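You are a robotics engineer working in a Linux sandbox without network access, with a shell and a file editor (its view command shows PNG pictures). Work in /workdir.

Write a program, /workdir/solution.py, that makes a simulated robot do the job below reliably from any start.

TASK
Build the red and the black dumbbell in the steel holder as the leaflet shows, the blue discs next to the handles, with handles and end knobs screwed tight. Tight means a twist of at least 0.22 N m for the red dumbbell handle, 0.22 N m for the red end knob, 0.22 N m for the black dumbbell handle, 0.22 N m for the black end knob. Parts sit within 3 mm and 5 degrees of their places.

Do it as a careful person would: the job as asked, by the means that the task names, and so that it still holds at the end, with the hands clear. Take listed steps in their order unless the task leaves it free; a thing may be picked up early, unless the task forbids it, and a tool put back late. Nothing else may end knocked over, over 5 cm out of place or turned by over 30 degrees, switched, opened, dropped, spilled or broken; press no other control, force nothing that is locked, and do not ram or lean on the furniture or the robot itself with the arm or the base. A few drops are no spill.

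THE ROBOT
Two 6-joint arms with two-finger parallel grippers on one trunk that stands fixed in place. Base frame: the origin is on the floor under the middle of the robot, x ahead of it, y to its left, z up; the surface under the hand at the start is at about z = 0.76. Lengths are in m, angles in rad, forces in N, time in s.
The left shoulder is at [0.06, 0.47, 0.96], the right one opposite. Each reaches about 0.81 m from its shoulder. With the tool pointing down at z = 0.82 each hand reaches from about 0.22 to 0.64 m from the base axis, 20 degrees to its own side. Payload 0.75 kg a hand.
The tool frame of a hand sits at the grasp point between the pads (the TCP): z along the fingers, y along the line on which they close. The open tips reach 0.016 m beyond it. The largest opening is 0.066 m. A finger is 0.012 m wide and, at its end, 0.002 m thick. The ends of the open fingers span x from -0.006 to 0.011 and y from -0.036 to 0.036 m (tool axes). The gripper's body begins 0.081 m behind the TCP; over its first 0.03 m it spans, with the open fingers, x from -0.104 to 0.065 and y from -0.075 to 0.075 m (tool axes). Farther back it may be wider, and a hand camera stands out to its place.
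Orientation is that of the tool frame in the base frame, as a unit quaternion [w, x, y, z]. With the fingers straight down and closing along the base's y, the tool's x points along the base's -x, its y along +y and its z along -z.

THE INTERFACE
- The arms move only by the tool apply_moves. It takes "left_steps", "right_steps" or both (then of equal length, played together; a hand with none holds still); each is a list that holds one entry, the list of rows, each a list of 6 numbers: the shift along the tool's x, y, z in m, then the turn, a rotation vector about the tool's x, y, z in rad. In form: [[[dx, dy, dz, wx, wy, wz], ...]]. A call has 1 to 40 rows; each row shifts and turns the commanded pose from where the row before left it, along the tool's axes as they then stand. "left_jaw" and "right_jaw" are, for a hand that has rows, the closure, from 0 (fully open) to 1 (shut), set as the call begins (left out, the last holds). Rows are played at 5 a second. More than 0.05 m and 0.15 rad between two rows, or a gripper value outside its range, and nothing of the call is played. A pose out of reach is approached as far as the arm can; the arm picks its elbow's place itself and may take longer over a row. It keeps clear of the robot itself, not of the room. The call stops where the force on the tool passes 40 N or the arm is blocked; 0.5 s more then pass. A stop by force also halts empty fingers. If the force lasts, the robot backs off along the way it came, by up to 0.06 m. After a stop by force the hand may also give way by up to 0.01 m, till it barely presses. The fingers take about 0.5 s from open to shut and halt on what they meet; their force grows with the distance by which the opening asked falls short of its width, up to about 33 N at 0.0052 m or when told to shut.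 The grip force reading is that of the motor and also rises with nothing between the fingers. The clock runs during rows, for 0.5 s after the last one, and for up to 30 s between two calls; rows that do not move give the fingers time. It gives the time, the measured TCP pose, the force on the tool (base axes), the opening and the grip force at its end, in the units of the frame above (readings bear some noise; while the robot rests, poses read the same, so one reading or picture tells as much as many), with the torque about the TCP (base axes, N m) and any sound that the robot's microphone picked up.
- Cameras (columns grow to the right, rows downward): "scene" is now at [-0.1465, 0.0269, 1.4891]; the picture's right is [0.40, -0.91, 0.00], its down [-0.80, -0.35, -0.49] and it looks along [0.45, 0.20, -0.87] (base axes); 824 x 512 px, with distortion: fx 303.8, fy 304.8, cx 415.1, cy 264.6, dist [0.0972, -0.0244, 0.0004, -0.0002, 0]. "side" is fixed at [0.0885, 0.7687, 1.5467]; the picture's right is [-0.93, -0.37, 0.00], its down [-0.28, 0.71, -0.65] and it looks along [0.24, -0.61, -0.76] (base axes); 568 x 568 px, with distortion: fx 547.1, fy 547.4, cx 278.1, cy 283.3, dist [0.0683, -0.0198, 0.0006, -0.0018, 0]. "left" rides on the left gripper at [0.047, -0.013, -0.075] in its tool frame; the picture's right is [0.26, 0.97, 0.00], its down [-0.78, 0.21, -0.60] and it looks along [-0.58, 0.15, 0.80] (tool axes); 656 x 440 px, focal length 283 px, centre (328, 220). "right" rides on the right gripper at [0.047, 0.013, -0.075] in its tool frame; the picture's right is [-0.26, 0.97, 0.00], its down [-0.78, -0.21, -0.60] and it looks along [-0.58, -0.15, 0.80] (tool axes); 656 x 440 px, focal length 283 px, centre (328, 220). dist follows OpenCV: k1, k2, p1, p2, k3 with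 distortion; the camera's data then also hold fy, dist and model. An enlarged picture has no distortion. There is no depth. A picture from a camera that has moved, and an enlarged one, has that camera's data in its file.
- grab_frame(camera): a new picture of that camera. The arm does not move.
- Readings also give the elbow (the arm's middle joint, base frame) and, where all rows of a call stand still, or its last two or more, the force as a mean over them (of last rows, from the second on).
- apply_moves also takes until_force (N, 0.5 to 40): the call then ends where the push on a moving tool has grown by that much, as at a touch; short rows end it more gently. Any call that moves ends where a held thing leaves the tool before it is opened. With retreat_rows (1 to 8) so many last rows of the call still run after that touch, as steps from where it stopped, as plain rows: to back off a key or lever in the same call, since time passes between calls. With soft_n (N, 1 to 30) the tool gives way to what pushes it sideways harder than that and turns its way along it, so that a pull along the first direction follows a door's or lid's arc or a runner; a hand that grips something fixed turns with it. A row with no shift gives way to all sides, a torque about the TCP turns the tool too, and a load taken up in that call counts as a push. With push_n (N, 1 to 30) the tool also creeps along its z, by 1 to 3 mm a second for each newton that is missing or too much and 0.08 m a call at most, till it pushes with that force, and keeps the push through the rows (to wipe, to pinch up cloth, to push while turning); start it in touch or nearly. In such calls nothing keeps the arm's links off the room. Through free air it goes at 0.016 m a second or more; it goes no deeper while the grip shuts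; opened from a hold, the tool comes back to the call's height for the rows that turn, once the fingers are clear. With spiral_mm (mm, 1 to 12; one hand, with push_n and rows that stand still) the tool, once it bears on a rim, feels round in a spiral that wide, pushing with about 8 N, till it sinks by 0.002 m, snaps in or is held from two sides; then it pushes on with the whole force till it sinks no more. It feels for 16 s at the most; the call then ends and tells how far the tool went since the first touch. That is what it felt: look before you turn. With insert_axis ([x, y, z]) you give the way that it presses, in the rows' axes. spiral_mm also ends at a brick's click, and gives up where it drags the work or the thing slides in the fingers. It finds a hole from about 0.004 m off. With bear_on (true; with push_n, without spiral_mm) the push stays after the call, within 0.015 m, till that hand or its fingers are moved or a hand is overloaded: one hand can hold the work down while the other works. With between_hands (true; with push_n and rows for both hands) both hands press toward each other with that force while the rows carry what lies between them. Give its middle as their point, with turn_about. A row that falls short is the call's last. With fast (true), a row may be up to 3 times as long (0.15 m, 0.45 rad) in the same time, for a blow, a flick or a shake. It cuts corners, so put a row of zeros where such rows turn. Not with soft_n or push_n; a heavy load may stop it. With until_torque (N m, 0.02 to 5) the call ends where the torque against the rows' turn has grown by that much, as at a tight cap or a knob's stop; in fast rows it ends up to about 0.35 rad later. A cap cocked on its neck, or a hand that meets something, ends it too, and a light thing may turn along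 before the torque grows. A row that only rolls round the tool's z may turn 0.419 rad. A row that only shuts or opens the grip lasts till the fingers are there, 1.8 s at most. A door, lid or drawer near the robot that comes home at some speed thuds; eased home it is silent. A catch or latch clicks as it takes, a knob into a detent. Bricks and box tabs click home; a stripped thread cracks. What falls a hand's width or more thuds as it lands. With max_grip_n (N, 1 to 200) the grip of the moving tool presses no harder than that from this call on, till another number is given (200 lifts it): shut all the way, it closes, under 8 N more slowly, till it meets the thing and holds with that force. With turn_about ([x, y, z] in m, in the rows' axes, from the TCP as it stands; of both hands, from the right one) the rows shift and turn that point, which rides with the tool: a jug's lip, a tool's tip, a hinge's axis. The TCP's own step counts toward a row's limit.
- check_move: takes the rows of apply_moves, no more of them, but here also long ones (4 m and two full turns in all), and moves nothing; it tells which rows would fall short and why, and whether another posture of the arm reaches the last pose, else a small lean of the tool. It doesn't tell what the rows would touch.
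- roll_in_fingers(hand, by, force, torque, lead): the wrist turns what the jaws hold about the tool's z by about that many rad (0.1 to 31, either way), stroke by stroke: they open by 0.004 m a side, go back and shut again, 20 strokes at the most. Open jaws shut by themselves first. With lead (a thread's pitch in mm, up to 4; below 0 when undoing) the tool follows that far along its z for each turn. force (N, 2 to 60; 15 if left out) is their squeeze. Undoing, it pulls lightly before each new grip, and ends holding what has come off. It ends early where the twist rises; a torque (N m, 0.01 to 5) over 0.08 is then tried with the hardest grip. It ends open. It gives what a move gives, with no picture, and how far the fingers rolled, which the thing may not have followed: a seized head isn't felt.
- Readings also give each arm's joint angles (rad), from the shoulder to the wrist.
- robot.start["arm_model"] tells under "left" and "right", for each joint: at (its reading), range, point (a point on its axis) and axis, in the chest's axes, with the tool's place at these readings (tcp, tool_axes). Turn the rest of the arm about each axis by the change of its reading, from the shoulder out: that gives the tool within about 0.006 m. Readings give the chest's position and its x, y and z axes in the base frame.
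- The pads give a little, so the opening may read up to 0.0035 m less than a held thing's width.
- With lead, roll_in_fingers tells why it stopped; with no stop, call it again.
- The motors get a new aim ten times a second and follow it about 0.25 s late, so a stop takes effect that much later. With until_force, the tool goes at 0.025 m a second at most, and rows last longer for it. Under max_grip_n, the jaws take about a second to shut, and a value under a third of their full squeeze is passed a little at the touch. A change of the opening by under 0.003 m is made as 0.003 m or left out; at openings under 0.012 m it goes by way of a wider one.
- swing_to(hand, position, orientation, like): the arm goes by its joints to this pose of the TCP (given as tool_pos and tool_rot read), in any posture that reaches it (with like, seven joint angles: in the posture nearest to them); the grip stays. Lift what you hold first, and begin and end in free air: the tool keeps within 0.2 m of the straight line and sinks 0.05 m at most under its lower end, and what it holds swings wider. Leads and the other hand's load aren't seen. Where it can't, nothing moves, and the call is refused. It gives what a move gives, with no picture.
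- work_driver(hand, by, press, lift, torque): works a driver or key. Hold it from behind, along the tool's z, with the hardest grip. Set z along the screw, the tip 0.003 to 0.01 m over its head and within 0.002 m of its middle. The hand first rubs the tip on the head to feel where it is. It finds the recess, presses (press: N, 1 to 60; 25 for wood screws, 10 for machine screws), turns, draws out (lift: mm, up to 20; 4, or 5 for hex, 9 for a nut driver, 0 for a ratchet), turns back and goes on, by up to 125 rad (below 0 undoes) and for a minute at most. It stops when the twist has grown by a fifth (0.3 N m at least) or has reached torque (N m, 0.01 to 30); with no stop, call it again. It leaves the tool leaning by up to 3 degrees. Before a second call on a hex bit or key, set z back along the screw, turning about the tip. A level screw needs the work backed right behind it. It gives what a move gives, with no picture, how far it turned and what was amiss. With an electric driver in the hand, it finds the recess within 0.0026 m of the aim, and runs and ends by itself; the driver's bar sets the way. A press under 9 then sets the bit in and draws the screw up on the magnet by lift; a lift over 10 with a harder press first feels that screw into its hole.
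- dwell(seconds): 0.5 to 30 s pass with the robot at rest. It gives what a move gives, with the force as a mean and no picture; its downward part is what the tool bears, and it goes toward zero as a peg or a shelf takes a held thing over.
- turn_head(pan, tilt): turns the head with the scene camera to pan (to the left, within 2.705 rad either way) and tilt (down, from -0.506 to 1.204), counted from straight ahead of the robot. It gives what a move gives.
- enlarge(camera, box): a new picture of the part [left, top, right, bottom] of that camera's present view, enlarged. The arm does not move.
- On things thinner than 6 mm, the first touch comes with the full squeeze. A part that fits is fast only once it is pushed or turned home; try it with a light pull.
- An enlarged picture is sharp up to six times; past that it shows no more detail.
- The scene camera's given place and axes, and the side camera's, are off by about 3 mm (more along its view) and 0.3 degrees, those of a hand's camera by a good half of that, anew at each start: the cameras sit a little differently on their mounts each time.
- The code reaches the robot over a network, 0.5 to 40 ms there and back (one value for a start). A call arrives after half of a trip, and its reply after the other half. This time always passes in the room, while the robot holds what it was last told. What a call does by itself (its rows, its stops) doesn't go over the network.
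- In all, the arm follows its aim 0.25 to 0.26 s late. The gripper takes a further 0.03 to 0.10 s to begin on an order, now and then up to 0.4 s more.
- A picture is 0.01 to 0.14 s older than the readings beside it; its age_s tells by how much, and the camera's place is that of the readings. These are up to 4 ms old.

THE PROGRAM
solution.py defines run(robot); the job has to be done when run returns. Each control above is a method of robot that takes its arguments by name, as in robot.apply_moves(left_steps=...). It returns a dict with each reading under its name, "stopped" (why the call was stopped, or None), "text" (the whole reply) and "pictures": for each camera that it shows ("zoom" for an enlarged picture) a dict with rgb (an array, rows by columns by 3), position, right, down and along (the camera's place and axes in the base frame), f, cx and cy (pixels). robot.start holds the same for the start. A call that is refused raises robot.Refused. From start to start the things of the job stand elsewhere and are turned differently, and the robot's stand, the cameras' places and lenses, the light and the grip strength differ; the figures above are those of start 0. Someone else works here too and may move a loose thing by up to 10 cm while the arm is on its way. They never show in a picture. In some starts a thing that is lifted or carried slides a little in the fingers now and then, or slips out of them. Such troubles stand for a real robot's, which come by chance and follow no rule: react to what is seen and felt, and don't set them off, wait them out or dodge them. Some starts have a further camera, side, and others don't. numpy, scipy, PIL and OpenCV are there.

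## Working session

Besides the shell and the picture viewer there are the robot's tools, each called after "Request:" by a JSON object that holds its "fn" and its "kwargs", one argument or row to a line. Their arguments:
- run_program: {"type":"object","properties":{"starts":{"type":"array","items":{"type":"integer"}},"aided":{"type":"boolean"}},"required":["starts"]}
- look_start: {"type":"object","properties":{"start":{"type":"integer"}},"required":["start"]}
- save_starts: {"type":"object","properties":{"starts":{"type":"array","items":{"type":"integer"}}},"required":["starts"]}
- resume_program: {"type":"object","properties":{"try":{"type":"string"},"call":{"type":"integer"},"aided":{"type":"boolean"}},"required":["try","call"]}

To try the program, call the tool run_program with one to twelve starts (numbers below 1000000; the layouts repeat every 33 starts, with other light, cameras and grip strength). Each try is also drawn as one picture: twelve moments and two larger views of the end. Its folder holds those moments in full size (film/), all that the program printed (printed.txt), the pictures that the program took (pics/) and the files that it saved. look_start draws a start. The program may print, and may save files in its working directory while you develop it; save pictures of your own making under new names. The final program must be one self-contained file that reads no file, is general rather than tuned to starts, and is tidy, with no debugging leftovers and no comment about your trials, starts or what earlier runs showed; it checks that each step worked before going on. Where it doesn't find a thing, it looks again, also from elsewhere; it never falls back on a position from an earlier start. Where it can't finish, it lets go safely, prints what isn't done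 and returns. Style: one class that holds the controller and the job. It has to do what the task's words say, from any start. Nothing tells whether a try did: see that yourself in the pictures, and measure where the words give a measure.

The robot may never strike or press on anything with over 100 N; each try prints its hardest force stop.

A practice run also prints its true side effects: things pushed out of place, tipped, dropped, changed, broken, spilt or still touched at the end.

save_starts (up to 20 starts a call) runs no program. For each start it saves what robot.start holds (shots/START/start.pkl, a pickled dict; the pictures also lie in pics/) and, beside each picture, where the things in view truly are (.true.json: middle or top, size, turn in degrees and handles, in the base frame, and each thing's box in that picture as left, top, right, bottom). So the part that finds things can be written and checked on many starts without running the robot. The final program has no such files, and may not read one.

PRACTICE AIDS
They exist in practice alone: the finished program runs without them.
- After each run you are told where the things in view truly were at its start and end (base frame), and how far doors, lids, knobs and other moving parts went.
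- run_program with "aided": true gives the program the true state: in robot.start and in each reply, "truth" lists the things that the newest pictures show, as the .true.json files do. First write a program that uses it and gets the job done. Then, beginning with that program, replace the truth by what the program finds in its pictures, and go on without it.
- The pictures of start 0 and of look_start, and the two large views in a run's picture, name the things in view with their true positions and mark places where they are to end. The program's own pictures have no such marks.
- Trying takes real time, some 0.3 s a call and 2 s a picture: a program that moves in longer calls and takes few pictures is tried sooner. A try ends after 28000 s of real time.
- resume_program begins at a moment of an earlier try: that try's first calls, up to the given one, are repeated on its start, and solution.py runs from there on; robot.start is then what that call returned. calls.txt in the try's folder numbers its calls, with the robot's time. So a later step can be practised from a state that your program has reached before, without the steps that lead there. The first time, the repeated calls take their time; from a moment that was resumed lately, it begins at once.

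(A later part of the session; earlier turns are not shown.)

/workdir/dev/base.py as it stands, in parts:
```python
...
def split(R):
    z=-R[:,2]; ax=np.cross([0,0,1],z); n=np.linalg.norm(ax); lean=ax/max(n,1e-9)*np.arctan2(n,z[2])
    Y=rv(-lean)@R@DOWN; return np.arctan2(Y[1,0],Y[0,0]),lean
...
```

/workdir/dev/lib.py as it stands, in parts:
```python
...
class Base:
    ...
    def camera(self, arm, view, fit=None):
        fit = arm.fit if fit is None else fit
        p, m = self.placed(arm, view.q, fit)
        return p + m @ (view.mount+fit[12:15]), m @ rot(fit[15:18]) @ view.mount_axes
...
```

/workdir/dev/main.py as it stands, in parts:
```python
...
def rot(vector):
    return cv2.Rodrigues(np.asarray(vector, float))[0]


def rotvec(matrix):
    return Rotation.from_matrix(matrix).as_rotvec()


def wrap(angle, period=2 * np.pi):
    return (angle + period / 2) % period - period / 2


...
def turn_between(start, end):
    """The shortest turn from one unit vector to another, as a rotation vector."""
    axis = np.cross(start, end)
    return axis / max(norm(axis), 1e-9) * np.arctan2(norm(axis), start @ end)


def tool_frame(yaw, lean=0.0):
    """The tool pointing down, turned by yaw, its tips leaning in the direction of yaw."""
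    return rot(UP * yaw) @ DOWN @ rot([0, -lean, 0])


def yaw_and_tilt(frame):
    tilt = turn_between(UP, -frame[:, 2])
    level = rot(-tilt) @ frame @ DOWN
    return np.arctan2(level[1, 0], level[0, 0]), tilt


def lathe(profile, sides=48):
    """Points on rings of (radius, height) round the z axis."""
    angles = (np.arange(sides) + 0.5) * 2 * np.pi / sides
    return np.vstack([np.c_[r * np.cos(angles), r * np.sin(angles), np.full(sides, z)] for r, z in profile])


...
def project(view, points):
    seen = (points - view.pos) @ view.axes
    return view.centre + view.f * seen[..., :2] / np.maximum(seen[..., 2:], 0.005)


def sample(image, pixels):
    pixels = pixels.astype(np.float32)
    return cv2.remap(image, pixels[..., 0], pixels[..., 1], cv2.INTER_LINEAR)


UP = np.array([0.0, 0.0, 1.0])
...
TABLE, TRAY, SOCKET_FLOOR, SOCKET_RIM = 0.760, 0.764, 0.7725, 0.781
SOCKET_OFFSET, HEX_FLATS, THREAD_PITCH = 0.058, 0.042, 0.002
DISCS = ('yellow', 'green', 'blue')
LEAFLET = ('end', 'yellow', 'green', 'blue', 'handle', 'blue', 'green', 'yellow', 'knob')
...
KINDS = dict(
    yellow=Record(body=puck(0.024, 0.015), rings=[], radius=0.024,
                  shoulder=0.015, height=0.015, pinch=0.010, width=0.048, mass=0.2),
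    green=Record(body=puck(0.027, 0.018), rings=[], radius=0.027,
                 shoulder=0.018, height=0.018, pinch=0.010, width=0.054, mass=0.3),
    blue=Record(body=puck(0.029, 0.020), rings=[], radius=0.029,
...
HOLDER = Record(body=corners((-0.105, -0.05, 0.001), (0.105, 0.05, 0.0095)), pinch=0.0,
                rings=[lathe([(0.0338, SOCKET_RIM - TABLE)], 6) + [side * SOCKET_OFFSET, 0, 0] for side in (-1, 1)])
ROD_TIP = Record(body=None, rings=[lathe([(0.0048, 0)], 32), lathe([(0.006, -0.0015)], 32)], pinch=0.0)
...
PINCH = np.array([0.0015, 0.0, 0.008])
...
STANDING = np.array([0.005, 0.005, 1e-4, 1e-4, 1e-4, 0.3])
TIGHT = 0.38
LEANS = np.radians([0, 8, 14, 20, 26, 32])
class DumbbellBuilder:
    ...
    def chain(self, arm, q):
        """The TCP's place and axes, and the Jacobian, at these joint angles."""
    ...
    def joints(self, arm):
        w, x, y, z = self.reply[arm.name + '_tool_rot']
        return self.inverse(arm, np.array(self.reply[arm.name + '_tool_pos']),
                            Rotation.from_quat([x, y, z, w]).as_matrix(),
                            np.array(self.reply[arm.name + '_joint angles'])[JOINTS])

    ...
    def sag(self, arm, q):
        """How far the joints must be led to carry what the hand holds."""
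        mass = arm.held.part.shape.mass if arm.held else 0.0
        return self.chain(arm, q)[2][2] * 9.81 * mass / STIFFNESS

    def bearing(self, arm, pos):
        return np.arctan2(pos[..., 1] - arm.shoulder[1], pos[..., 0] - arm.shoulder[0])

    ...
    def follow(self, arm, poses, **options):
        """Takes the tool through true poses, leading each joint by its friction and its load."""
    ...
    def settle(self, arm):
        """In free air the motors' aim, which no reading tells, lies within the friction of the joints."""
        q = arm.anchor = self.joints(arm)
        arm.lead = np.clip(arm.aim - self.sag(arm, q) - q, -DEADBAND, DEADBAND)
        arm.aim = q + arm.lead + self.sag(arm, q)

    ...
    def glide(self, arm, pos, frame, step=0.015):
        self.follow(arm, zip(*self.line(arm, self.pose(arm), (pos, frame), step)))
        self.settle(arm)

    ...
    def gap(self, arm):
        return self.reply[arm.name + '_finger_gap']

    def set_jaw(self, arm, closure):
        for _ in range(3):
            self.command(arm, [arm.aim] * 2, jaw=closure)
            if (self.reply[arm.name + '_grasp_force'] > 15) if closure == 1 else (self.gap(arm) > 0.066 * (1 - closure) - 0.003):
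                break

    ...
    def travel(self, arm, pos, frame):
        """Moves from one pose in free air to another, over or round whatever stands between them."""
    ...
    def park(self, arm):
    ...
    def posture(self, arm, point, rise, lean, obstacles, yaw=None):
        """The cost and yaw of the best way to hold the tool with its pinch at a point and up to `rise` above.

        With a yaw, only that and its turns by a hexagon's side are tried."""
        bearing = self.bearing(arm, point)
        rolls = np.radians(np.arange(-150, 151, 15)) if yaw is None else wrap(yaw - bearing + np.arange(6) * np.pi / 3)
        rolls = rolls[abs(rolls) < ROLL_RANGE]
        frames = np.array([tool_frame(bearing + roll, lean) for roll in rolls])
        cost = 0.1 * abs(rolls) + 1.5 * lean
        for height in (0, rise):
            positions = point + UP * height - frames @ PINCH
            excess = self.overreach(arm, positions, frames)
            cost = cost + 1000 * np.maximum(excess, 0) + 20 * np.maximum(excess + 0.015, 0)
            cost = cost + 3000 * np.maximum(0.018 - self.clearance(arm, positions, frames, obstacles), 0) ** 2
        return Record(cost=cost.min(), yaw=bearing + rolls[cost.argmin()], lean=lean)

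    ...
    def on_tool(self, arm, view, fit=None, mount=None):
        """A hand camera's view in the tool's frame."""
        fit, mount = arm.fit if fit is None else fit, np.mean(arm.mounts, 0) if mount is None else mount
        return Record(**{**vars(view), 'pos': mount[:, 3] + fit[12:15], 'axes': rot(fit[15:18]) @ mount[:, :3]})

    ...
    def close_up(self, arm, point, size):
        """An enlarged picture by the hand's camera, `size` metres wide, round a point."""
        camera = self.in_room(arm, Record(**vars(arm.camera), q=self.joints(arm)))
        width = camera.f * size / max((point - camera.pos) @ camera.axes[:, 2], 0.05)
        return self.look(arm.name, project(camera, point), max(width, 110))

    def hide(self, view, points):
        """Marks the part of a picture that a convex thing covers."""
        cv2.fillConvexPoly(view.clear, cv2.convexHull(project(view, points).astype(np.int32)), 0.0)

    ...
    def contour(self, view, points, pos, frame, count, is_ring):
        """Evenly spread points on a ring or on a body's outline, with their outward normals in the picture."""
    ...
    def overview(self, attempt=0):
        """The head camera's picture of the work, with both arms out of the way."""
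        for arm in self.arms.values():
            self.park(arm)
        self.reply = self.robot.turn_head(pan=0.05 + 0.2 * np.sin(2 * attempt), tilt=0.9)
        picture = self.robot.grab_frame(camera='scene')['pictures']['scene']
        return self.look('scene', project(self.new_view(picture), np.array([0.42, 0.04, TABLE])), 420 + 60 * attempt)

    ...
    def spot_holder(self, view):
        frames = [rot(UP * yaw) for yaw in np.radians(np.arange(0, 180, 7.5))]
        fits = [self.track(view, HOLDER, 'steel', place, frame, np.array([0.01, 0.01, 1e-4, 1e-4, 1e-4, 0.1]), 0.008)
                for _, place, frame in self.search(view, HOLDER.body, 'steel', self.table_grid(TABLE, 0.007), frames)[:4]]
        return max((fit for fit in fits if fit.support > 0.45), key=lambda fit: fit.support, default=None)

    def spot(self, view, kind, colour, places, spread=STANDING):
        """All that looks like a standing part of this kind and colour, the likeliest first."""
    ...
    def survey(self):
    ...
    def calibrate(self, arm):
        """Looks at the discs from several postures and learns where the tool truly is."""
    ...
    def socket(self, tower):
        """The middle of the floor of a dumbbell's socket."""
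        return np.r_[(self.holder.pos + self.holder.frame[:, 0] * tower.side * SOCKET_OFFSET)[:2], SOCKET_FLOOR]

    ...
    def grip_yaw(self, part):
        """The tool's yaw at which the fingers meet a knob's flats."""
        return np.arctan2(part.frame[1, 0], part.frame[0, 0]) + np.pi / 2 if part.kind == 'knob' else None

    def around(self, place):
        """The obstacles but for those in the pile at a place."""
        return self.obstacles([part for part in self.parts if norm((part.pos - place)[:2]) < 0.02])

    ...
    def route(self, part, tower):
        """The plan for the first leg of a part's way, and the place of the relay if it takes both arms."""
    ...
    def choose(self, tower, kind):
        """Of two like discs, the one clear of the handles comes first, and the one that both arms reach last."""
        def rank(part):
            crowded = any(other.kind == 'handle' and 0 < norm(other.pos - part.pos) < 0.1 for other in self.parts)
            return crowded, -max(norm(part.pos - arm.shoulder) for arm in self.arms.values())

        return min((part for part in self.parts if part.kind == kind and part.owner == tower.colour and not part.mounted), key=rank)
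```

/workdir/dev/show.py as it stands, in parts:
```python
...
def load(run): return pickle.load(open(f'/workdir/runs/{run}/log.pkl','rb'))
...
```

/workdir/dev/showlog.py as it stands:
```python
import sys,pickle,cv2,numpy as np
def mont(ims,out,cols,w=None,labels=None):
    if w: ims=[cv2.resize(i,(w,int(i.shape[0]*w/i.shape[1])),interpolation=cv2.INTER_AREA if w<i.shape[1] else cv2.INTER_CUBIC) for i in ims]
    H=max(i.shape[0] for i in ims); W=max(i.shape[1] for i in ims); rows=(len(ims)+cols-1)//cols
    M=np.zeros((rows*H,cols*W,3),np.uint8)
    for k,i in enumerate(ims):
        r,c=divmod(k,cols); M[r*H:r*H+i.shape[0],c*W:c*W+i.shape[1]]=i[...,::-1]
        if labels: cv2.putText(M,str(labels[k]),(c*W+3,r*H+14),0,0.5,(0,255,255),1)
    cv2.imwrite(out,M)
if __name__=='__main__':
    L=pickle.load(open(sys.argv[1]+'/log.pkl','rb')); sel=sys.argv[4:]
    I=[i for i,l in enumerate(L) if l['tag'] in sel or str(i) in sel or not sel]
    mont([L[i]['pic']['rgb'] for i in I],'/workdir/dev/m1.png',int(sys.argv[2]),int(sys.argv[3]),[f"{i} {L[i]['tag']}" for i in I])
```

```bash
cd /workdir && python3 - <<'EOF'
s=open('dev/main.py').read()
def rep(a,b):
    global s
    assert s.count(a)==1,(s.count(a),a)
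    s=s.replace(a,b)
rep("cost = 0.1 * abs(rolls) + 1.5 * lean\n","cost = 0.1 * abs(rolls) + lean + 6 * lean ** 2\n")
s+='''
    # ---------------------------------------------------------------- handling

    def hover(self, arm, part, pos, frame):
        """Brings the open hand over a part, where the camera sees it between the fingers."""
        shape = part.shape
        aside = frame[:, 0] * [1, 1, 0] * (0.03 if part.kind == 'handle' else 0.005)
        self.travel(arm, pos + UP * max(shape.height + 0.035, shape.pinch + 0.055) + aside, frame)

    def locate(self, arm, part, height_spread=0.002):
        """Corrects a resting part's place by the hand's camera; tells whether it is there."""
        shape = part.shape
        view = self.close_up(arm, part.pos + UP * shape.shoulder * 0.6, 0.16 + shape.shoulder)
        x, y = np.meshgrid(*[np.arange(-0.024, 0.025, 0.003)] * 2)
        fits = self.spot(view, part.kind, part.colour, part.pos + np.c_[x.ravel(), y.ravel(), np.zeros(x.size)],
                         STANDING + UP.tolist().count(0) * 0 + np.array([0, 0, height_spread, 0, 0, 0]))
        if fits:
            part.pos, part.frame = fits[0].pos, fits[0].frame
        return bool(fits)

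    def pick(self, arm, part, lean, yaw):
        shape, frame = part.shape, tool_frame(yaw, lean)
        for _ in range(3):
            expected = part.pos
            self.hover(arm, part, part.pos, frame)
            if not self.locate(arm, part):
                raise RuntimeError(f'the {part.name} is not where it was')
            if norm(part.pos - expected) < 0.008:
                break
        if part.kind == 'knob':
            frame = tool_frame(yaw + wrap(self.grip_yaw(part) - yaw, np.pi / 3), lean)
        pos = part.pos + UP * shape.pinch - frame @ PINCH
        above = pos + UP * max(shape.shoulder - shape.pinch + 0.012, 0.008)
        self.glide(arm, np.r_[pos[:2], self.pose(arm)[0][2]], frame)
        self.glide(arm, above + UP * 0.012, frame)
        self.align(arm, above, frame, 0.0006)
        self.plumb(arm, pos[2])
        self.set_jaw(arm, 1)
        if not -0.0045 < self.gap(arm) - shape.width < 0.002:
            raise RuntimeError(f'the {arm.name} hand did not get hold of the {part.name}')
        pos, frame = self.pose(arm)
        arm.held = Record(part=part, lean=lean, pos=frame.T @ (part.pos - pos) * [1, 0, 1], frame=frame.T @ part.frame)
        self.plumb(arm, pos[2] + 0.035)
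        self.settle(arm)

    def check_hold(self, arm):
        """Measures how the part sits in the fingers; tells whether the camera could make it out."""
        held, shape = arm.held, arm.held.part.shape
        pos, frame = self.pose(arm)
        view = self.on_tool(arm, self.close_up(arm, pos + frame @ (held.pos + held.frame[:, 2] * shape.shoulder / 2), 0.09))
        spread = np.array([0.003, 0.0005, 0.003, 0.01, 0.08, 0.05 if held.part.kind == 'end' else 0.005])
        fit = self.track(view, shape, held.part.colour, held.pos, held.frame, spread, 0.005)
        if fit.support > 0.5:
            held.pos, held.frame = fit.pos, fit.frame
        return fit.support > 0.5

    def upright(self, arm, yaw):
        """The tool's axes, near this yaw, at which the held part stands upright."""
        frame = tool_frame(yaw, arm.held.lean)
        return rot(turn_between(frame @ arm.held.frame[:, 2], UP)) @ frame

    def lower(self, arm, foot, frame, depth, tolerance):
        """Brings the held part's underside to a point and sinks it; gives how far it stays short."""
        pos = foot - frame @ arm.held.pos
        self.glide(arm, pos + UP * 0.012, frame, 0.008)
        self.align(arm, pos, frame, tolerance)
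        return self.plumb(arm, pos[2] - depth)

    def release(self, arm):
        """Lets the support take the held part's weight, opens, and rises clear of it."""
        held, (pos, frame) = arm.held, self.pose(arm)
        part, loaded = held.part, self.sag(arm, arm.anchor)
        self.command(arm, [arm.aim - loaded * share for share in (0.3, 0.6, 0.9, 0.9)])
        pos, frame = self.pose(arm)
        part.pos, arm.held = pos + frame @ held.pos, None
        part.frame = rot(turn_between(frame @ held.frame[:, 2], UP)) @ frame @ held.frame
        self.set_jaw(arm, 0)
        self.withdraw(arm, part)

    def withdraw(self, arm, part):
        self.settle(arm)
        self.plumb(arm, max(part.pos[2] + part.shape.height + 0.035, self.pose(arm)[0][2] + 0.01), 0.006)
        self.settle(arm)

    def set_down(self, arm, place):
        part = arm.held.part
        self.check_hold(arm)
        frame = self.upright(arm, self.posture(arm, place + UP * part.shape.pinch, 0.02, arm.held.lean, self.around(place)).yaw)
        self.travel(arm, place + UP * 0.035 - frame @ arm.held.pos, frame)
        self.check_hold(arm)
        self.lower(arm, place + UP * 0.012, self.upright(arm, yaw_and_tilt(frame)[0]), 0.013, 0.0012)
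        self.release(arm)
        part.pos[2] = place[2]

    # ---------------------------------------------------------------- fitting

    def find_tip(self, arm, expected):
        """The middle of a rod's top, from a close-up."""
        view = self.close_up(arm, expected, 0.04)
        x, y = np.meshgrid(*[np.arange(-0.012, 0.0121, 0.0003)] * 2)
        places = expected + np.c_[x.ravel(), y.ravel(), np.zeros(x.size)]
        smooth = cv2.GaussianBlur(view.image.mean(2), (0, 0), 1.5)
        slopes = np.dstack([cv2.Sobel(smooth, cv2.CV_32F, 1, 0), cv2.Sobel(smooth, cv2.CV_32F, 0, 1)]) * view.clear[..., None]
        slopes /= norm(slopes, axis=2, keepdims=True) + 8
        score = 0
        for ring in ROD_TIP.rings:
            points, normals = self.contour(view, ring, expected, np.eye(3), 48, True)
            score = score + ((sample(slopes, project(view, places[:, None] + points)) * normals).sum(2) ** 2).mean(1)
        fit = self.track(view, ROD_TIP, None, places[score.argmax()], np.eye(3), np.array([1e-3, 1e-3, 1e-4, 1e-4, 1e-4, 1e-4]), 0.0005)
        return fit.pos if fit.support > 0.5 else None

    def sight_tip(self, arm, tip, frame):
        """Holds the part beside and above a rod, and finds the rod's top next to it."""
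        shape = arm.held.part.shape
        for attempt in range(4):
            foot = frame @ arm.held.pos
            toward = (frame @ arm.camera.mount[:, 3] - foot) * [1, 1, 0]
            toward /= norm(toward)
            aside = np.cross(UP, toward) * (0.022 if (arm.name == 'left') == (attempt % 2 == 0) else -0.022)
            self.travel(arm, tip + UP * 0.02 - toward * 0.036 - aside - foot, frame)
            found = self.find_tip(arm, tip)
            if found is not None:
                if norm(found - tip) < 0.006:
                    return found
                tip = found
        raise RuntimeError('the top of the rod is not where it was')

    def thread(self, arm, tower):
        """Lowers the held disc, handle or knob over the dumbbell's rod."""
        part, (seat, rise) = arm.held.part, self.seat(tower)
        yaw = self.posture(arm, seat + UP * part.shape.pinch, rise + 0.012, arm.held.lean, self.around(seat)).yaw
        tip = np.r_[tower.parts[-1].pos[:2], seat[2] + rise]
        self.check_hold(arm)
        for offset in ((0, 0), (0, 0), (1, 0), (-1, 0), (0, 1), (0, -1)):
            tip = self.sight_tip(arm, tip, self.upright(arm, yaw))
            self.check_hold(arm)
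            frame = self.upright(arm, yaw)
            if self.lower(arm, tip + UP * 0.004 + rot(UP * yaw) @ [*offset, 0] * 0.001, frame, 0.014, 0.0004) < 0.005:
                break
            self.plumb(arm, (tip - frame @ arm.held.pos)[2] + 0.02)
            self.settle(arm)
        else:
            raise RuntimeError(f'the {part.name} does not go on the rod')
        if part.kind in DISCS:
            self.plumb(arm, (seat - frame @ arm.held.pos)[2] - 0.001)
        self.release(arm)

    def socket_end(self, arm, tower):
        """Sets the held end into its socket, flats to flats."""
        held = arm.held
        self.check_hold(arm)

        def fitting_frame():
            axis = self.upright(arm, 0) @ held.frame[:, 0]
            yaw = np.arctan2(*self.holder.frame[1::-1, 0]) - np.arctan2(axis[1], axis[0])
            seat = self.socket(tower)
            return self.upright(arm, self.posture(arm, seat + UP * held.part.shape.pinch, 0.03, held.lean, self.around(seat), yaw).yaw)

        for attempt in range(4):
            frame, seat = fitting_frame(), self.socket(tower)
            self.travel(arm, seat + UP * 0.075 - frame[:, 0] * [0.035, 0.035, 0] - frame @ held.pos, frame)
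            self.locate_holder(arm)
            if norm(self.socket(tower) - seat) > 0.01:
                continue
            self.check_hold(arm)
            frame, seat = fitting_frame(), self.socket(tower)
            self.glide(arm, seat + UP * 0.05 - frame @ held.pos, frame)
            if self.lower(arm, np.r_[seat[:2], SOCKET_RIM + 0.005], frame, SOCKET_RIM - SOCKET_FLOOR + 0.008, 0.0006) < 0.007:
                return self.release(arm)
            self.plumb(arm, (seat - frame @ held.pos)[2] + 0.04)
            self.settle(arm)
        raise RuntimeError(f'the {held.part.name} does not go into its socket')

    def locate_holder(self, arm):
        view = self.look(arm.name)
        self.hide_load(arm, view)
        fit = self.track(view, HOLDER, 'steel', self.holder.pos, self.holder.frame, np.array([0.005, 0.005, 0.001, 1e-4, 1e-4, 0.05]), 0.006)
        if fit.support < 0.4:
            fit = self.spot_holder(self.overview())
            if fit is None:
                raise RuntimeError('the holder is not to be seen')
        self.holder = fit

    def hide_load(self, arm, view):
        held, (pos, frame) = arm.held, self.pose(arm)
        shape = held.part.shape
        for profile in ([(shape.radius + 0.002, 0), (shape.radius + 0.002, shape.shoulder)], [(0.008, 0), (0.008, shape.height)]):
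            self.hide(view, (lathe(profile, 12) @ held.frame.T + held.pos) @ frame.T + pos)

    def twist(self, arm):
        """The torque about the vertical, as the wrist's last joint feels it."""
        axis = self.pose(arm)[1][:, 2]
        return np.array(self.reply[arm.name + '_torque']) @ axis / axis[2]

    def screw(self, arm, part):
        """Turns a handle or knob that rests on its thread, stroke by stroke, till it is tight."""
        pinch, width = (0.115, 0.040) if part.kind == 'handle' else (0.011, HEX_FLATS)
        obstacles = self.around(part.pos)
        lean = min((self.posture(arm, part.pos + UP * pinch, 0.015, lean, obstacles) for lean in LEANS), key=lambda way: way.cost).lean
        stroke = np.pi / 3 * (5 if lean == 0 else 1)
        first = self.bearing(arm, part.pos) + stroke / 2
        if part.kind == 'knob':
            first += wrap(self.grip_yaw(part) - first, np.pi / 3) if lean else -((first + 0.26 - self.grip_yaw(part)) % (np.pi / 3)) + 0.26
        pivot, turned = part.pos + UP * pinch, 0.0

        def pose_at(angle):
            frame = tool_frame(first - angle, lean)
            return pivot - UP * THREAD_PITCH * (turned + angle) / (2 * np.pi) - frame @ (PINCH * UP), frame

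        pos, frame = pose_at(0)
        self.glide(arm, np.r_[pos[:2], self.pose(arm)[0][2]], frame)
        self.glide(arm, pos + UP * 0.012, frame)
        angles = np.linspace(0, stroke, int(stroke / 0.12) + 2)
        while turned < 12 * np.pi:
            self.align(arm, *pose_at(0), 0.0008)
            self.set_jaw(arm, 1)
            if not -0.0045 < self.gap(arm) - width < 0.003:
                raise RuntimeError(f'the {arm.name} hand did not get hold of the {part.name}')
            stopped = self.follow(arm, map(pose_at, angles[1:]), until_torque=0.3)
            print('   stroke', round(turned / 2 / np.pi, 2), stopped, self.twist(arm), self.gap(arm), (self.pose(arm)[0] - pose_at(stroke)[0]) * 1000)
            if stopped:
                angle = (first - yaw_and_tilt(self.pose(arm)[1])[0] + 0.3) % (2 * np.pi) - 0.3
                for step in range(24):
                    self.follow(arm, [pose_at(angle + 0.02 * step)] * 3)
                    print('    ', step, round(self.twist(arm), 3), round(np.degrees(wrap(first - yaw_and_tilt(self.pose(arm)[1])[0] - angle)), 2), self.gap(arm))
                    if self.twist(arm) > TIGHT + 0.1:
                        break
                self.set_jaw(arm, 0)
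                self.withdraw(arm, part)
                return
            self.set_jaw(arm, 0)
            self.follow(arm, map(pose_at, angles[::-1]))
            turned += stroke
        raise RuntimeError(f'the {part.name} does not get tight')

    # ---------------------------------------------------------------- the job

    def use(self, arm):
        for other in self.arms.values():
            if other is not arm:
                self.park(other)

    def fetch(self, part, tower):
        """Gets a part into a hand that reaches its dumbbell, by way of the other hand if need be."""
        for _ in range(3):
            _, way, place = self.route(part, tower)
            self.use(way.arm)
            self.pick(way.arm, part, way.lean, way.yaw)
            if place is None:
                return way.arm
            self.set_down(way.arm, place)
        raise RuntimeError(f'the {part.name} cannot be brought to the holder')

    def add(self, tower, kind):
        part = self.choose(tower, kind)
        arm = self.fetch(part, tower)
        seat = self.seat(tower)[0]
        if kind == 'end':
            self.socket_end(arm, tower)
        else:
            self.thread(arm, tower)
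        self.hover(arm, part, part.pos, self.pose(arm)[1])
        ok = self.locate(arm, part, 0.005)
        print('  placed', part.name, ok, (part.pos - seat) * 1000)
        if kind in ('handle', 'knob'):
            self.screw(arm, part)
            part.pos[2] = seat[2]
        part.mounted = True
        tower.parts.append(part)

    def prepare(self):
        self.survey()
        for arm in self.arms.values():
            self.calibrate(arm)
            self.park(arm)
        side = 1 if self.holder.frame[1, 0] > 0 else -1
        self.towers['red'].side, self.towers['black'].side = side, -side
'''
s=s.replace("STANDING + UP.tolist().count(0) * 0 + np.array","STANDING + np.array")
open('dev/main.py','w').write(s)
EOF
cat > dev/wrap.py <<'EOF'
import sys,pickle,os,time,copy; sys.path.insert(0,'/workdir/dev')
from main import *
np.set_printoptions(precision=2,suppress=True,linewidth=220)
class Spy:
    """records calls, pictures and truth"""
    def __init__(s,robot,start=None,n=0):
        s.r=robot; s.start=dict(robot.start); s.Refused=robot.Refused; s.truth=robot.start.get('truth'); s.n=n; s.pic=None
        if start is not None:
            st=pickle.load(open(f'/workdir/shots/{start}/start.pkl','rb')); s.start['arm_model']=st['arm_model']; s.start['pictures']=st['pictures']
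    def __getattr__(s,k):
        def f(**kw):
            r=getattr(s.r,k)(**kw); s.n+=1
            if r.get('pictures'):
                s.pic=list(r['pictures'].values())[0]
                if r.get('truth'): s.truth=r['truth']
            x=[l for l in r['text'].split('\n') if l and not l.startswith(('left_','right_','chest','head','clock','left joints','right joints','pictures','truth'))]
            if x and k not in('enlarge','grab_frame'): print('   >>',s.n,str(x)[:300])
            return r
        return f
class Dev(DumbbellBuilder):
    def __init__(s,robot,start=None,n=0):
        s.log=[]; s.moves=[]; s.states={}; super().__init__(Spy(robot,start,n))
    def mark(s,*a):
        """state to resume from"""
        print(f'#{s.robot.n} t={s.reply["clock"]:.0f}',*a); s.states[s.robot.n]=pickle.dumps((s.arms,s.parts,s.holder,s.towers,a))
    def restore(s,run):
        s.arms,s.parts,s.holder,s.towers,a=pickle.loads(pickle.load(open(f'/workdir/runs/{run}/states.pkl','rb'))[s.robot.n])
        for p in s.parts: p.shape=KINDS[p.kind]
        return a
    def look(s,camera,*a,**k):
        v=super().look(camera,*a,**k); pic=dict(s.robot.pic); pic['rgb']=cv2.imencode('.jpg',pic['rgb'],[1,98,cv2.IMWRITE_JPEG_SAMPLING_FACTOR,cv2.IMWRITE_JPEG_SAMPLING_FACTOR_444])[1]
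        f=sys._getframe(1); tag=f.f_code.co_name
        if tag=='close_up': tag=f.f_back.f_code.co_name
        arm=s.arms.get(camera)
        s.log.append(dict(tag=tag,cam=camera,n=s.robot.n,pic=pic,view={k:x for k,x in vars(v).items() if k not in('image','masks','clear')},truth=s.robot.truth,tracks=[],
            pose=s.pose(arm) if arm else None,arm=copy.deepcopy(arm) if arm else None)); return v
    def track(s,view,shape,colour,pos,frame,spread,reach):
        r=super().track(view,shape,colour,pos,frame,spread,reach)
        if s.log and abs(view.f-s.log[-1]['view']['f'])<1e-6 and len(s.log[-1]['tracks'])<60: s.log[-1]['tracks'].append(dict(vpos=view.pos,vaxes=view.axes,shape=shape,colour=colour,pos=pos,frame=frame,spread=spread,reach=reach,out=r))
        return r
    def command(s,arm,aims,*a,**k):
        try: return super().command(arm,aims,*a,**k)
        finally:
            r=s.reply; n=arm.name; f=sys._getframe(1); s.moves.append(dict(n=s.robot.n,by=f.f_code.co_name,by2=f.f_back.f_code.co_name,arm=n,aim=arm.aim,anchor=arm.anchor,lead=arm.lead,q=s.joints(arm),pose=s.pose(arm),J=s.chain(arm,s.joints(arm))[2],F=np.r_[r[n+'_ft_force'],r[n+'_torque']],held=arm.held.part.kind if arm.held else None,t=r['clock'],gap=s.gap(arm)))
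    def align(s,arm,pos,frame,tol):
        n=s.robot.n; super().align(arm,pos,frame,tol); p,m=s.pose(arm); print('     align',s.robot.n-n,(p-pos)*1000,np.degrees(rotvec(m@frame.T)))
    def plumb(s,arm,height,*a):
        p0=s.pose(arm)[0]; r=super().plumb(arm,height,*a); print('     plumb %.0f lag %.1f'%((height-p0[2])*1000,r*1000),(s.pose(arm)[0]-p0)[:2]*1000); return r
    def locate(s,arm,part,*a):
        p=part.pos; ok=super().locate(arm,part,*a); c=part.pos+UP*part.shape.height/2; t=s.true(c)
        print('    locate',part.name,ok,'moved',(part.pos-p)*1000,'err',(c-t['centre'])*1000 if t else None); return ok
    def check_hold(s,arm):
        h=arm.held; p0,m0=h.pos,h.frame; ok=super().check_hold(arm); p,m=s.pose(arm); c=p+m@(h.pos+h.frame[:,2]*h.part.shape.height/2); t=s.true(c)
        print('    hold',ok,'%.2f'%s.log[-1]['tracks'][-1]['out'].support,h.pos*1000,'d',(h.pos-p0)*1000,np.degrees(rotvec(h.frame@m0.T)),'err',(c-t['centre'])*1000 if t else None,t and t['tilt']); return ok
    def find_tip(s,arm,e):
        r=super().find_tip(arm,e); print('    tip','%.2f'%s.log[-1]['tracks'][-1]['out'].support,None if r is None else (r-e)*1000); return r
    def pick(s,arm,part,lean,yaw):
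        print('   pick',arm.name,part.name,'lean %.0f roll %.0f'%(np.degrees(lean),np.degrees(wrap(yaw-s.bearing(arm,part.pos))))); super().pick(arm,part,lean,yaw); print('    gap',s.gap(arm))
    def save(s): pickle.dump(dict(log=s.log,moves=s.moves),open('log.pkl','wb')); pickle.dump(s.states,open('states.pkl','wb'))
    def true(s,pos,name=''):
        T=[t for t in s.robot.truth or [] if name in t['name'] and norm(np.array(t['centre'])-pos)<.015]
        return min(T,key=lambda t:norm(np.array(t['centre'])-pos),default=None)
STEPS=[(c,k) for k in LEAFLET for c in('red','black')]
def go(robot,first=0,last=18,resume=None):
    b=Dev(robot,*resume[1:]) if resume else Dev(robot)
    try:
        if resume: first=b.restore(resume[0])[0]
        else:
            b.prepare()
            for arm in b.arms.values(): print(np.degrees(arm.fit[:6]),arm.fit[6:9]*1000,np.degrees(arm.fit[9:12]),arm.fit[12:15]*1000,np.degrees(arm.fit[15:]))
        for i in range(first,last):
            b.mark(i,*STEPS[i]); b.add(b.towers[STEPS[i][0]],STEPS[i][1])
        b.mark(last,'done')
    except RuntimeError as e: print('ERROR',b.robot.n,e)
    finally: b.save()
    return b
EOF
cat > solution.py <<'EOF'
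import sys; sys.path.insert(0,'/workdir/dev')
from wrap import *
def run(robot): go(robot,last=4)
EOF
```

```text
(no output)
```

Request:
{"fn": "run_program", "kwargs": {
  "starts": [0],
  "aided": true
}}

```text
start 0: the program ran to its end; ended at 388 s after 191 calls; force stops 0; side effects: none; picture: runs/019_start0/film.png
truly, at the start (base frame, m): steel dumbbell holder middle [0.366, 0.149, 0.77], turned 8.0 degrees; red dumbbell end middle [0.441, 0.45, 0.809], turned -87.0 degrees; small weight disc middle [0.277, 0.53, 0.771], turned -87.0 degrees; middle weight disc middle [0.365, -0.115, 0.773], turned -90.0 degrees; large weight disc middle [0.365, 0.358, 0.774], turned -87.0 degrees; large weight disc middle [0.285, -0.027, 0.774], turned -90.0 degrees; middle weight disc middle [0.285, -0.203, 0.773], turned -90.0 degrees; small weight disc middle [0.281, 0.442, 0.771], turned -87.0 degrees; black dumbbell end middle [0.445, -0.115, 0.809], turned -90.0 degrees; small weight disc middle [0.365, -0.203, 0.771], turned -90.0 degrees; middle weight disc middle [0.361, 0.446, 0.773], turned -87.0 degrees; large weight disc middle [0.285, 0.354, 0.774], turned -87.0 degrees; large weight disc middle [0.285, -0.115, 0.774], turned -90.0 degrees; middle weight disc middle [0.357, 0.534, 0.773], turned -87.0 degrees; small weight disc middle [0.365, -0.027, 0.771], turned -90.0 degrees; red dumbbell handle middle [0.437, 0.538, 0.86], turned -87.0 degrees
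truly, at the end (base frame, m): steel dumbbell holder middle [0.366, 0.149, 0.77], turned 8.0 degrees; red dumbbell end middle [0.423, 0.157, 0.817], turned -52.0 degrees; small weight disc middle [0.423, 0.157, 0.801], turned -143.0 degrees; middle weight disc middle [0.365, -0.115, 0.773], turned -90.0 degrees; large weight disc middle [0.365, 0.358, 0.774], turned -87.0 degrees; large weight disc middle [0.285, -0.027, 0.774], turned -90.0 degrees; middle weight disc middle [0.285, -0.203, 0.773], turned -90.0 degrees; small weight disc middle [0.281, 0.442, 0.771], turned -87.0 degrees; black dumbbell end middle [0.309, 0.141, 0.817], turned -112.0 degrees; small weight disc middle [0.365, -0.203, 0.771], turned -90.0 degrees; middle weight disc middle [0.361, 0.446, 0.773], turned -87.0 degrees; large weight disc middle [0.285, 0.354, 0.774], turned -87.0 degrees; large weight disc middle [0.285, -0.115, 0.774], turned -90.0 degrees; middle weight disc middle [0.357, 0.534, 0.773], turned -87.0 degrees; small weight disc middle [0.309, 0.141, 0.801], turned -102.0 degrees; red dumbbell handle middle [0.437, 0.538, 0.86], turned -87.0 degrees
lean 0 roll 0
    locate black end True moved [ 0.18 -2.03 -3.14] err [ 2.25 -1.19 -3.64]
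     align 7 [0.02 0.35 1.29] [0.24 0.1  0.42]
     plumb -9 lag 1.4 [ 1.   -0.71]
     plumb 35 lag 1.5 [0.4  0.54]
    gap 0.0112
    hold True 0.92 [ 3.07 -0.03 78.78] d [ 1.26 -0.03 -4.36] [ 0.08 -0.07  0.45] err [0.9  0.07 0.21] 0
    hold True 0.91 [ 3.12 -0.01 78.8 ] d [0.05 0.02 0.02] [-0.01  0.04 -0.05] err [ 1.48 -0.23  0.27] 1
     align 3 [-0.02  0.28 -1.22] [-0.04  0.06  0.02]
     plumb -15 lag 3.0 [ 1.06 -0.45]
     plumb 52 lag -8.3 [-1.46  3.27]
    locate black end True moved [-4.08  4.01 11.48] err [-2.52  4.18 11.49]
  placed black end True [-3.17  4.39 11.49]
#128 t=262 2 red yellow
   pick left yellow disc of the red dumbbell lean 0 roll 0
    locate yellow disc of the red dumbbell True moved [ 0.11  0.34 -0.64] err [ 0.63  0.11 -0.14]
     align 5 [-0.24  0.2   0.38] [ 0.03  0.16 -0.02]
     plumb -17 lag 0.1 [-0.82 -0.09]
     plumb 35 lag 0.2 [0.62 0.81]
    gap 0.0465
    hold True 1.00 [ 0.13  0.21 17.64] d [0.11 0.21 0.01] [ 0.69  0.66 -0.06] err [ 1.03 -0.3  -0.91] 0
    tip 0.72 [ 2.82 -2.72 -0.03]
    hold True 1.00 [ 0.17  0.21 17.6 ] d [ 0.04  0.01 -0.05] [-0.13  0.21 -0.06] err [ 1.21 -0.1   0.5 ] 1
     align 10 [-0.33  0.23 -0.28] [ 0.09  0.17 -0.27]
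     plumb -14 lag 3.3 [ 1.49 -0.02]
     plumb -62 lag 3.0 [ 0.53 -1.01]
     plumb 37 lag -8.1 [-3.24  3.04]
    locate yellow disc of the red dumbbell True moved [-1.92  0.39 -0.25] err [ 1.1   0.37 -0.3 ]
  placed yellow disc of the red dumbbell True [ 0.04  0.36 -0.3 ]
#162 t=332 3 black yellow
   pick left yellow disc of the black dumbbell lean 0 roll 15
    locate yellow disc of the black dumbbell True moved [ 0.39  0.06 -0.34] err [ 1.65 -0.28  0.15]
     align 5 [-0.29 -0.53  2.  ] [ 0.08 -0.02  0.01]
     plumb -19 lag 4.1 [ 1.9  -2.41]
     plumb 35 lag 0.2 [-0.79  2.55]
    gap 0.0469
    hold True 0.59 [ 5.85  0.89 18.84] d [ 0.51  0.89 -2.91] [ 0.1  13.6   0.02] err [ 2.55 -0.54  2.08] 0
    tip 0.62 [ 3.32 -3.37 -0.  ]
    hold True 0.95 [ 5.61  0.14 21.53] d [-0.23 -0.75  2.69] [  0.13 -13.    -0.15] err [ 0.77 -0.43  0.29] 16
     align 5 [-0.39  0.11  0.63] [-0.02 -0.1  -0.02]
     plumb -15 lag 1.5 [ 0.97 -1.04]
     plumb -61 lag 1.5 [-0.39  0.97]
     plumb 31 lag -8.8 [-3.97  4.63]
    locate yellow disc of the black dumbbell True moved [-0.5   0.26 -0.29] err [ 1.03 -0.35 -0.15]
  placed yellow disc of the black dumbbell True [ 0.8   0.19 -0.15]
#191 t=388 4 done
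```

```bash
cd /workdir && head -32 runs/019_start0/printed.txt | cut -c1-220; python3 dev/show.py 019_start0 5 400 locate check_hold find_tip locate_holder
```

```text
[ 0.16 -0.04 -0.03 -1.04 -2.37  2.73] [-7.81 -2.11 -0.17] [ 0.03 -0.04 -0.  ] [ 0.31 -1.03  0.07] [0.05 0.07 0.01]
[ 0.36 -0.5   0.2  -1.55 -1.75 -2.34] [-4.4   3.38  0.78] [-0.69  0.06  0.01] [ 0.54  1.95 -2.39] [ 0.01  0.04 -0.15]
#49 t=113 0 red end
   pick left red end lean 0 roll -90
    locate red end True moved [-0.19 -0.72 -0.04] err [ 0.73 -0.81 -0.55]
     align 2 [-0.56 -0.02  0.83] [0.16 0.02 0.05]
     plumb -9 lag -0.2 [0.51 1.59]
     plumb 35 lag 0.3 [1.25 0.79]
    gap 0.0112
    hold True 0.63 [ 0.48  0.43 82.51] d [ 0.76  0.43 -0.88] [-0.18 -0.11  0.22] err [ 0.44 -0.05  0.62] 0
    hold True 0.95 [ 0.56  0.38 82.48] d [ 0.08 -0.05 -0.03] [0.11 0.05 0.03] err [ 0.72 -0.12  1.03] 1
     align 7 [ 0.35  0.4  -0.47] [-0.05  0.25 -0.25]
     plumb -16 lag 3.6 [-0.41  0.75]
     plumb 51 lag -10.6 [-4.06  2.25]
    locate red end True moved [-3.37  3.12  8.99] err [-1.55  2.47  9.62]
  placed red end True [-2.94  3.41  9.62]
#77 t=163 1 black end
   pick right black end lean 0 roll 45
    locate black end True moved [-0.07  0.59  1.33] err [ 1.52 -0.1   0.83]
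     align 4 [ 0.36 -0.06  0.01] [ 0.24 -0.13 -0.04]
     plumb -8 lag 3.1 [1.5  0.38]
     plumb 35 lag 2.3 [0.16 0.29]
    gap 0.0116
    hold True 0.95 [ 0.28  0.5  84.79] d [-0.32  0.5  -0.04] [-0.18  0.32  0.49] err [1.35 0.74 1.13] 0
    hold True 0.90 [ 0.3   0.47 84.8 ] d [ 0.02 -0.03  0.01] [ 0.03 -0.06  0.  ] err [0.96 0.81 0.66] 2
     align 1 [ 0.98 -0.46 -1.02] [ 0.04  0.03 -0.35]
     plumb -12 lag 2.2 [0.77 1.16]
     plumb 50 lag -12.2 [-0.48 -1.45]
   pick left black end lean 0 roll 0
    locate black end True moved [ 0.18 -2.03 -3.14] err [ 2.25 -1.19 -3.64]
     align 7 [0.02 0.35 1.29] [0.24 0.1  0.42]
     plumb -9 lag 1.4 [ 1.   -0.71]
```

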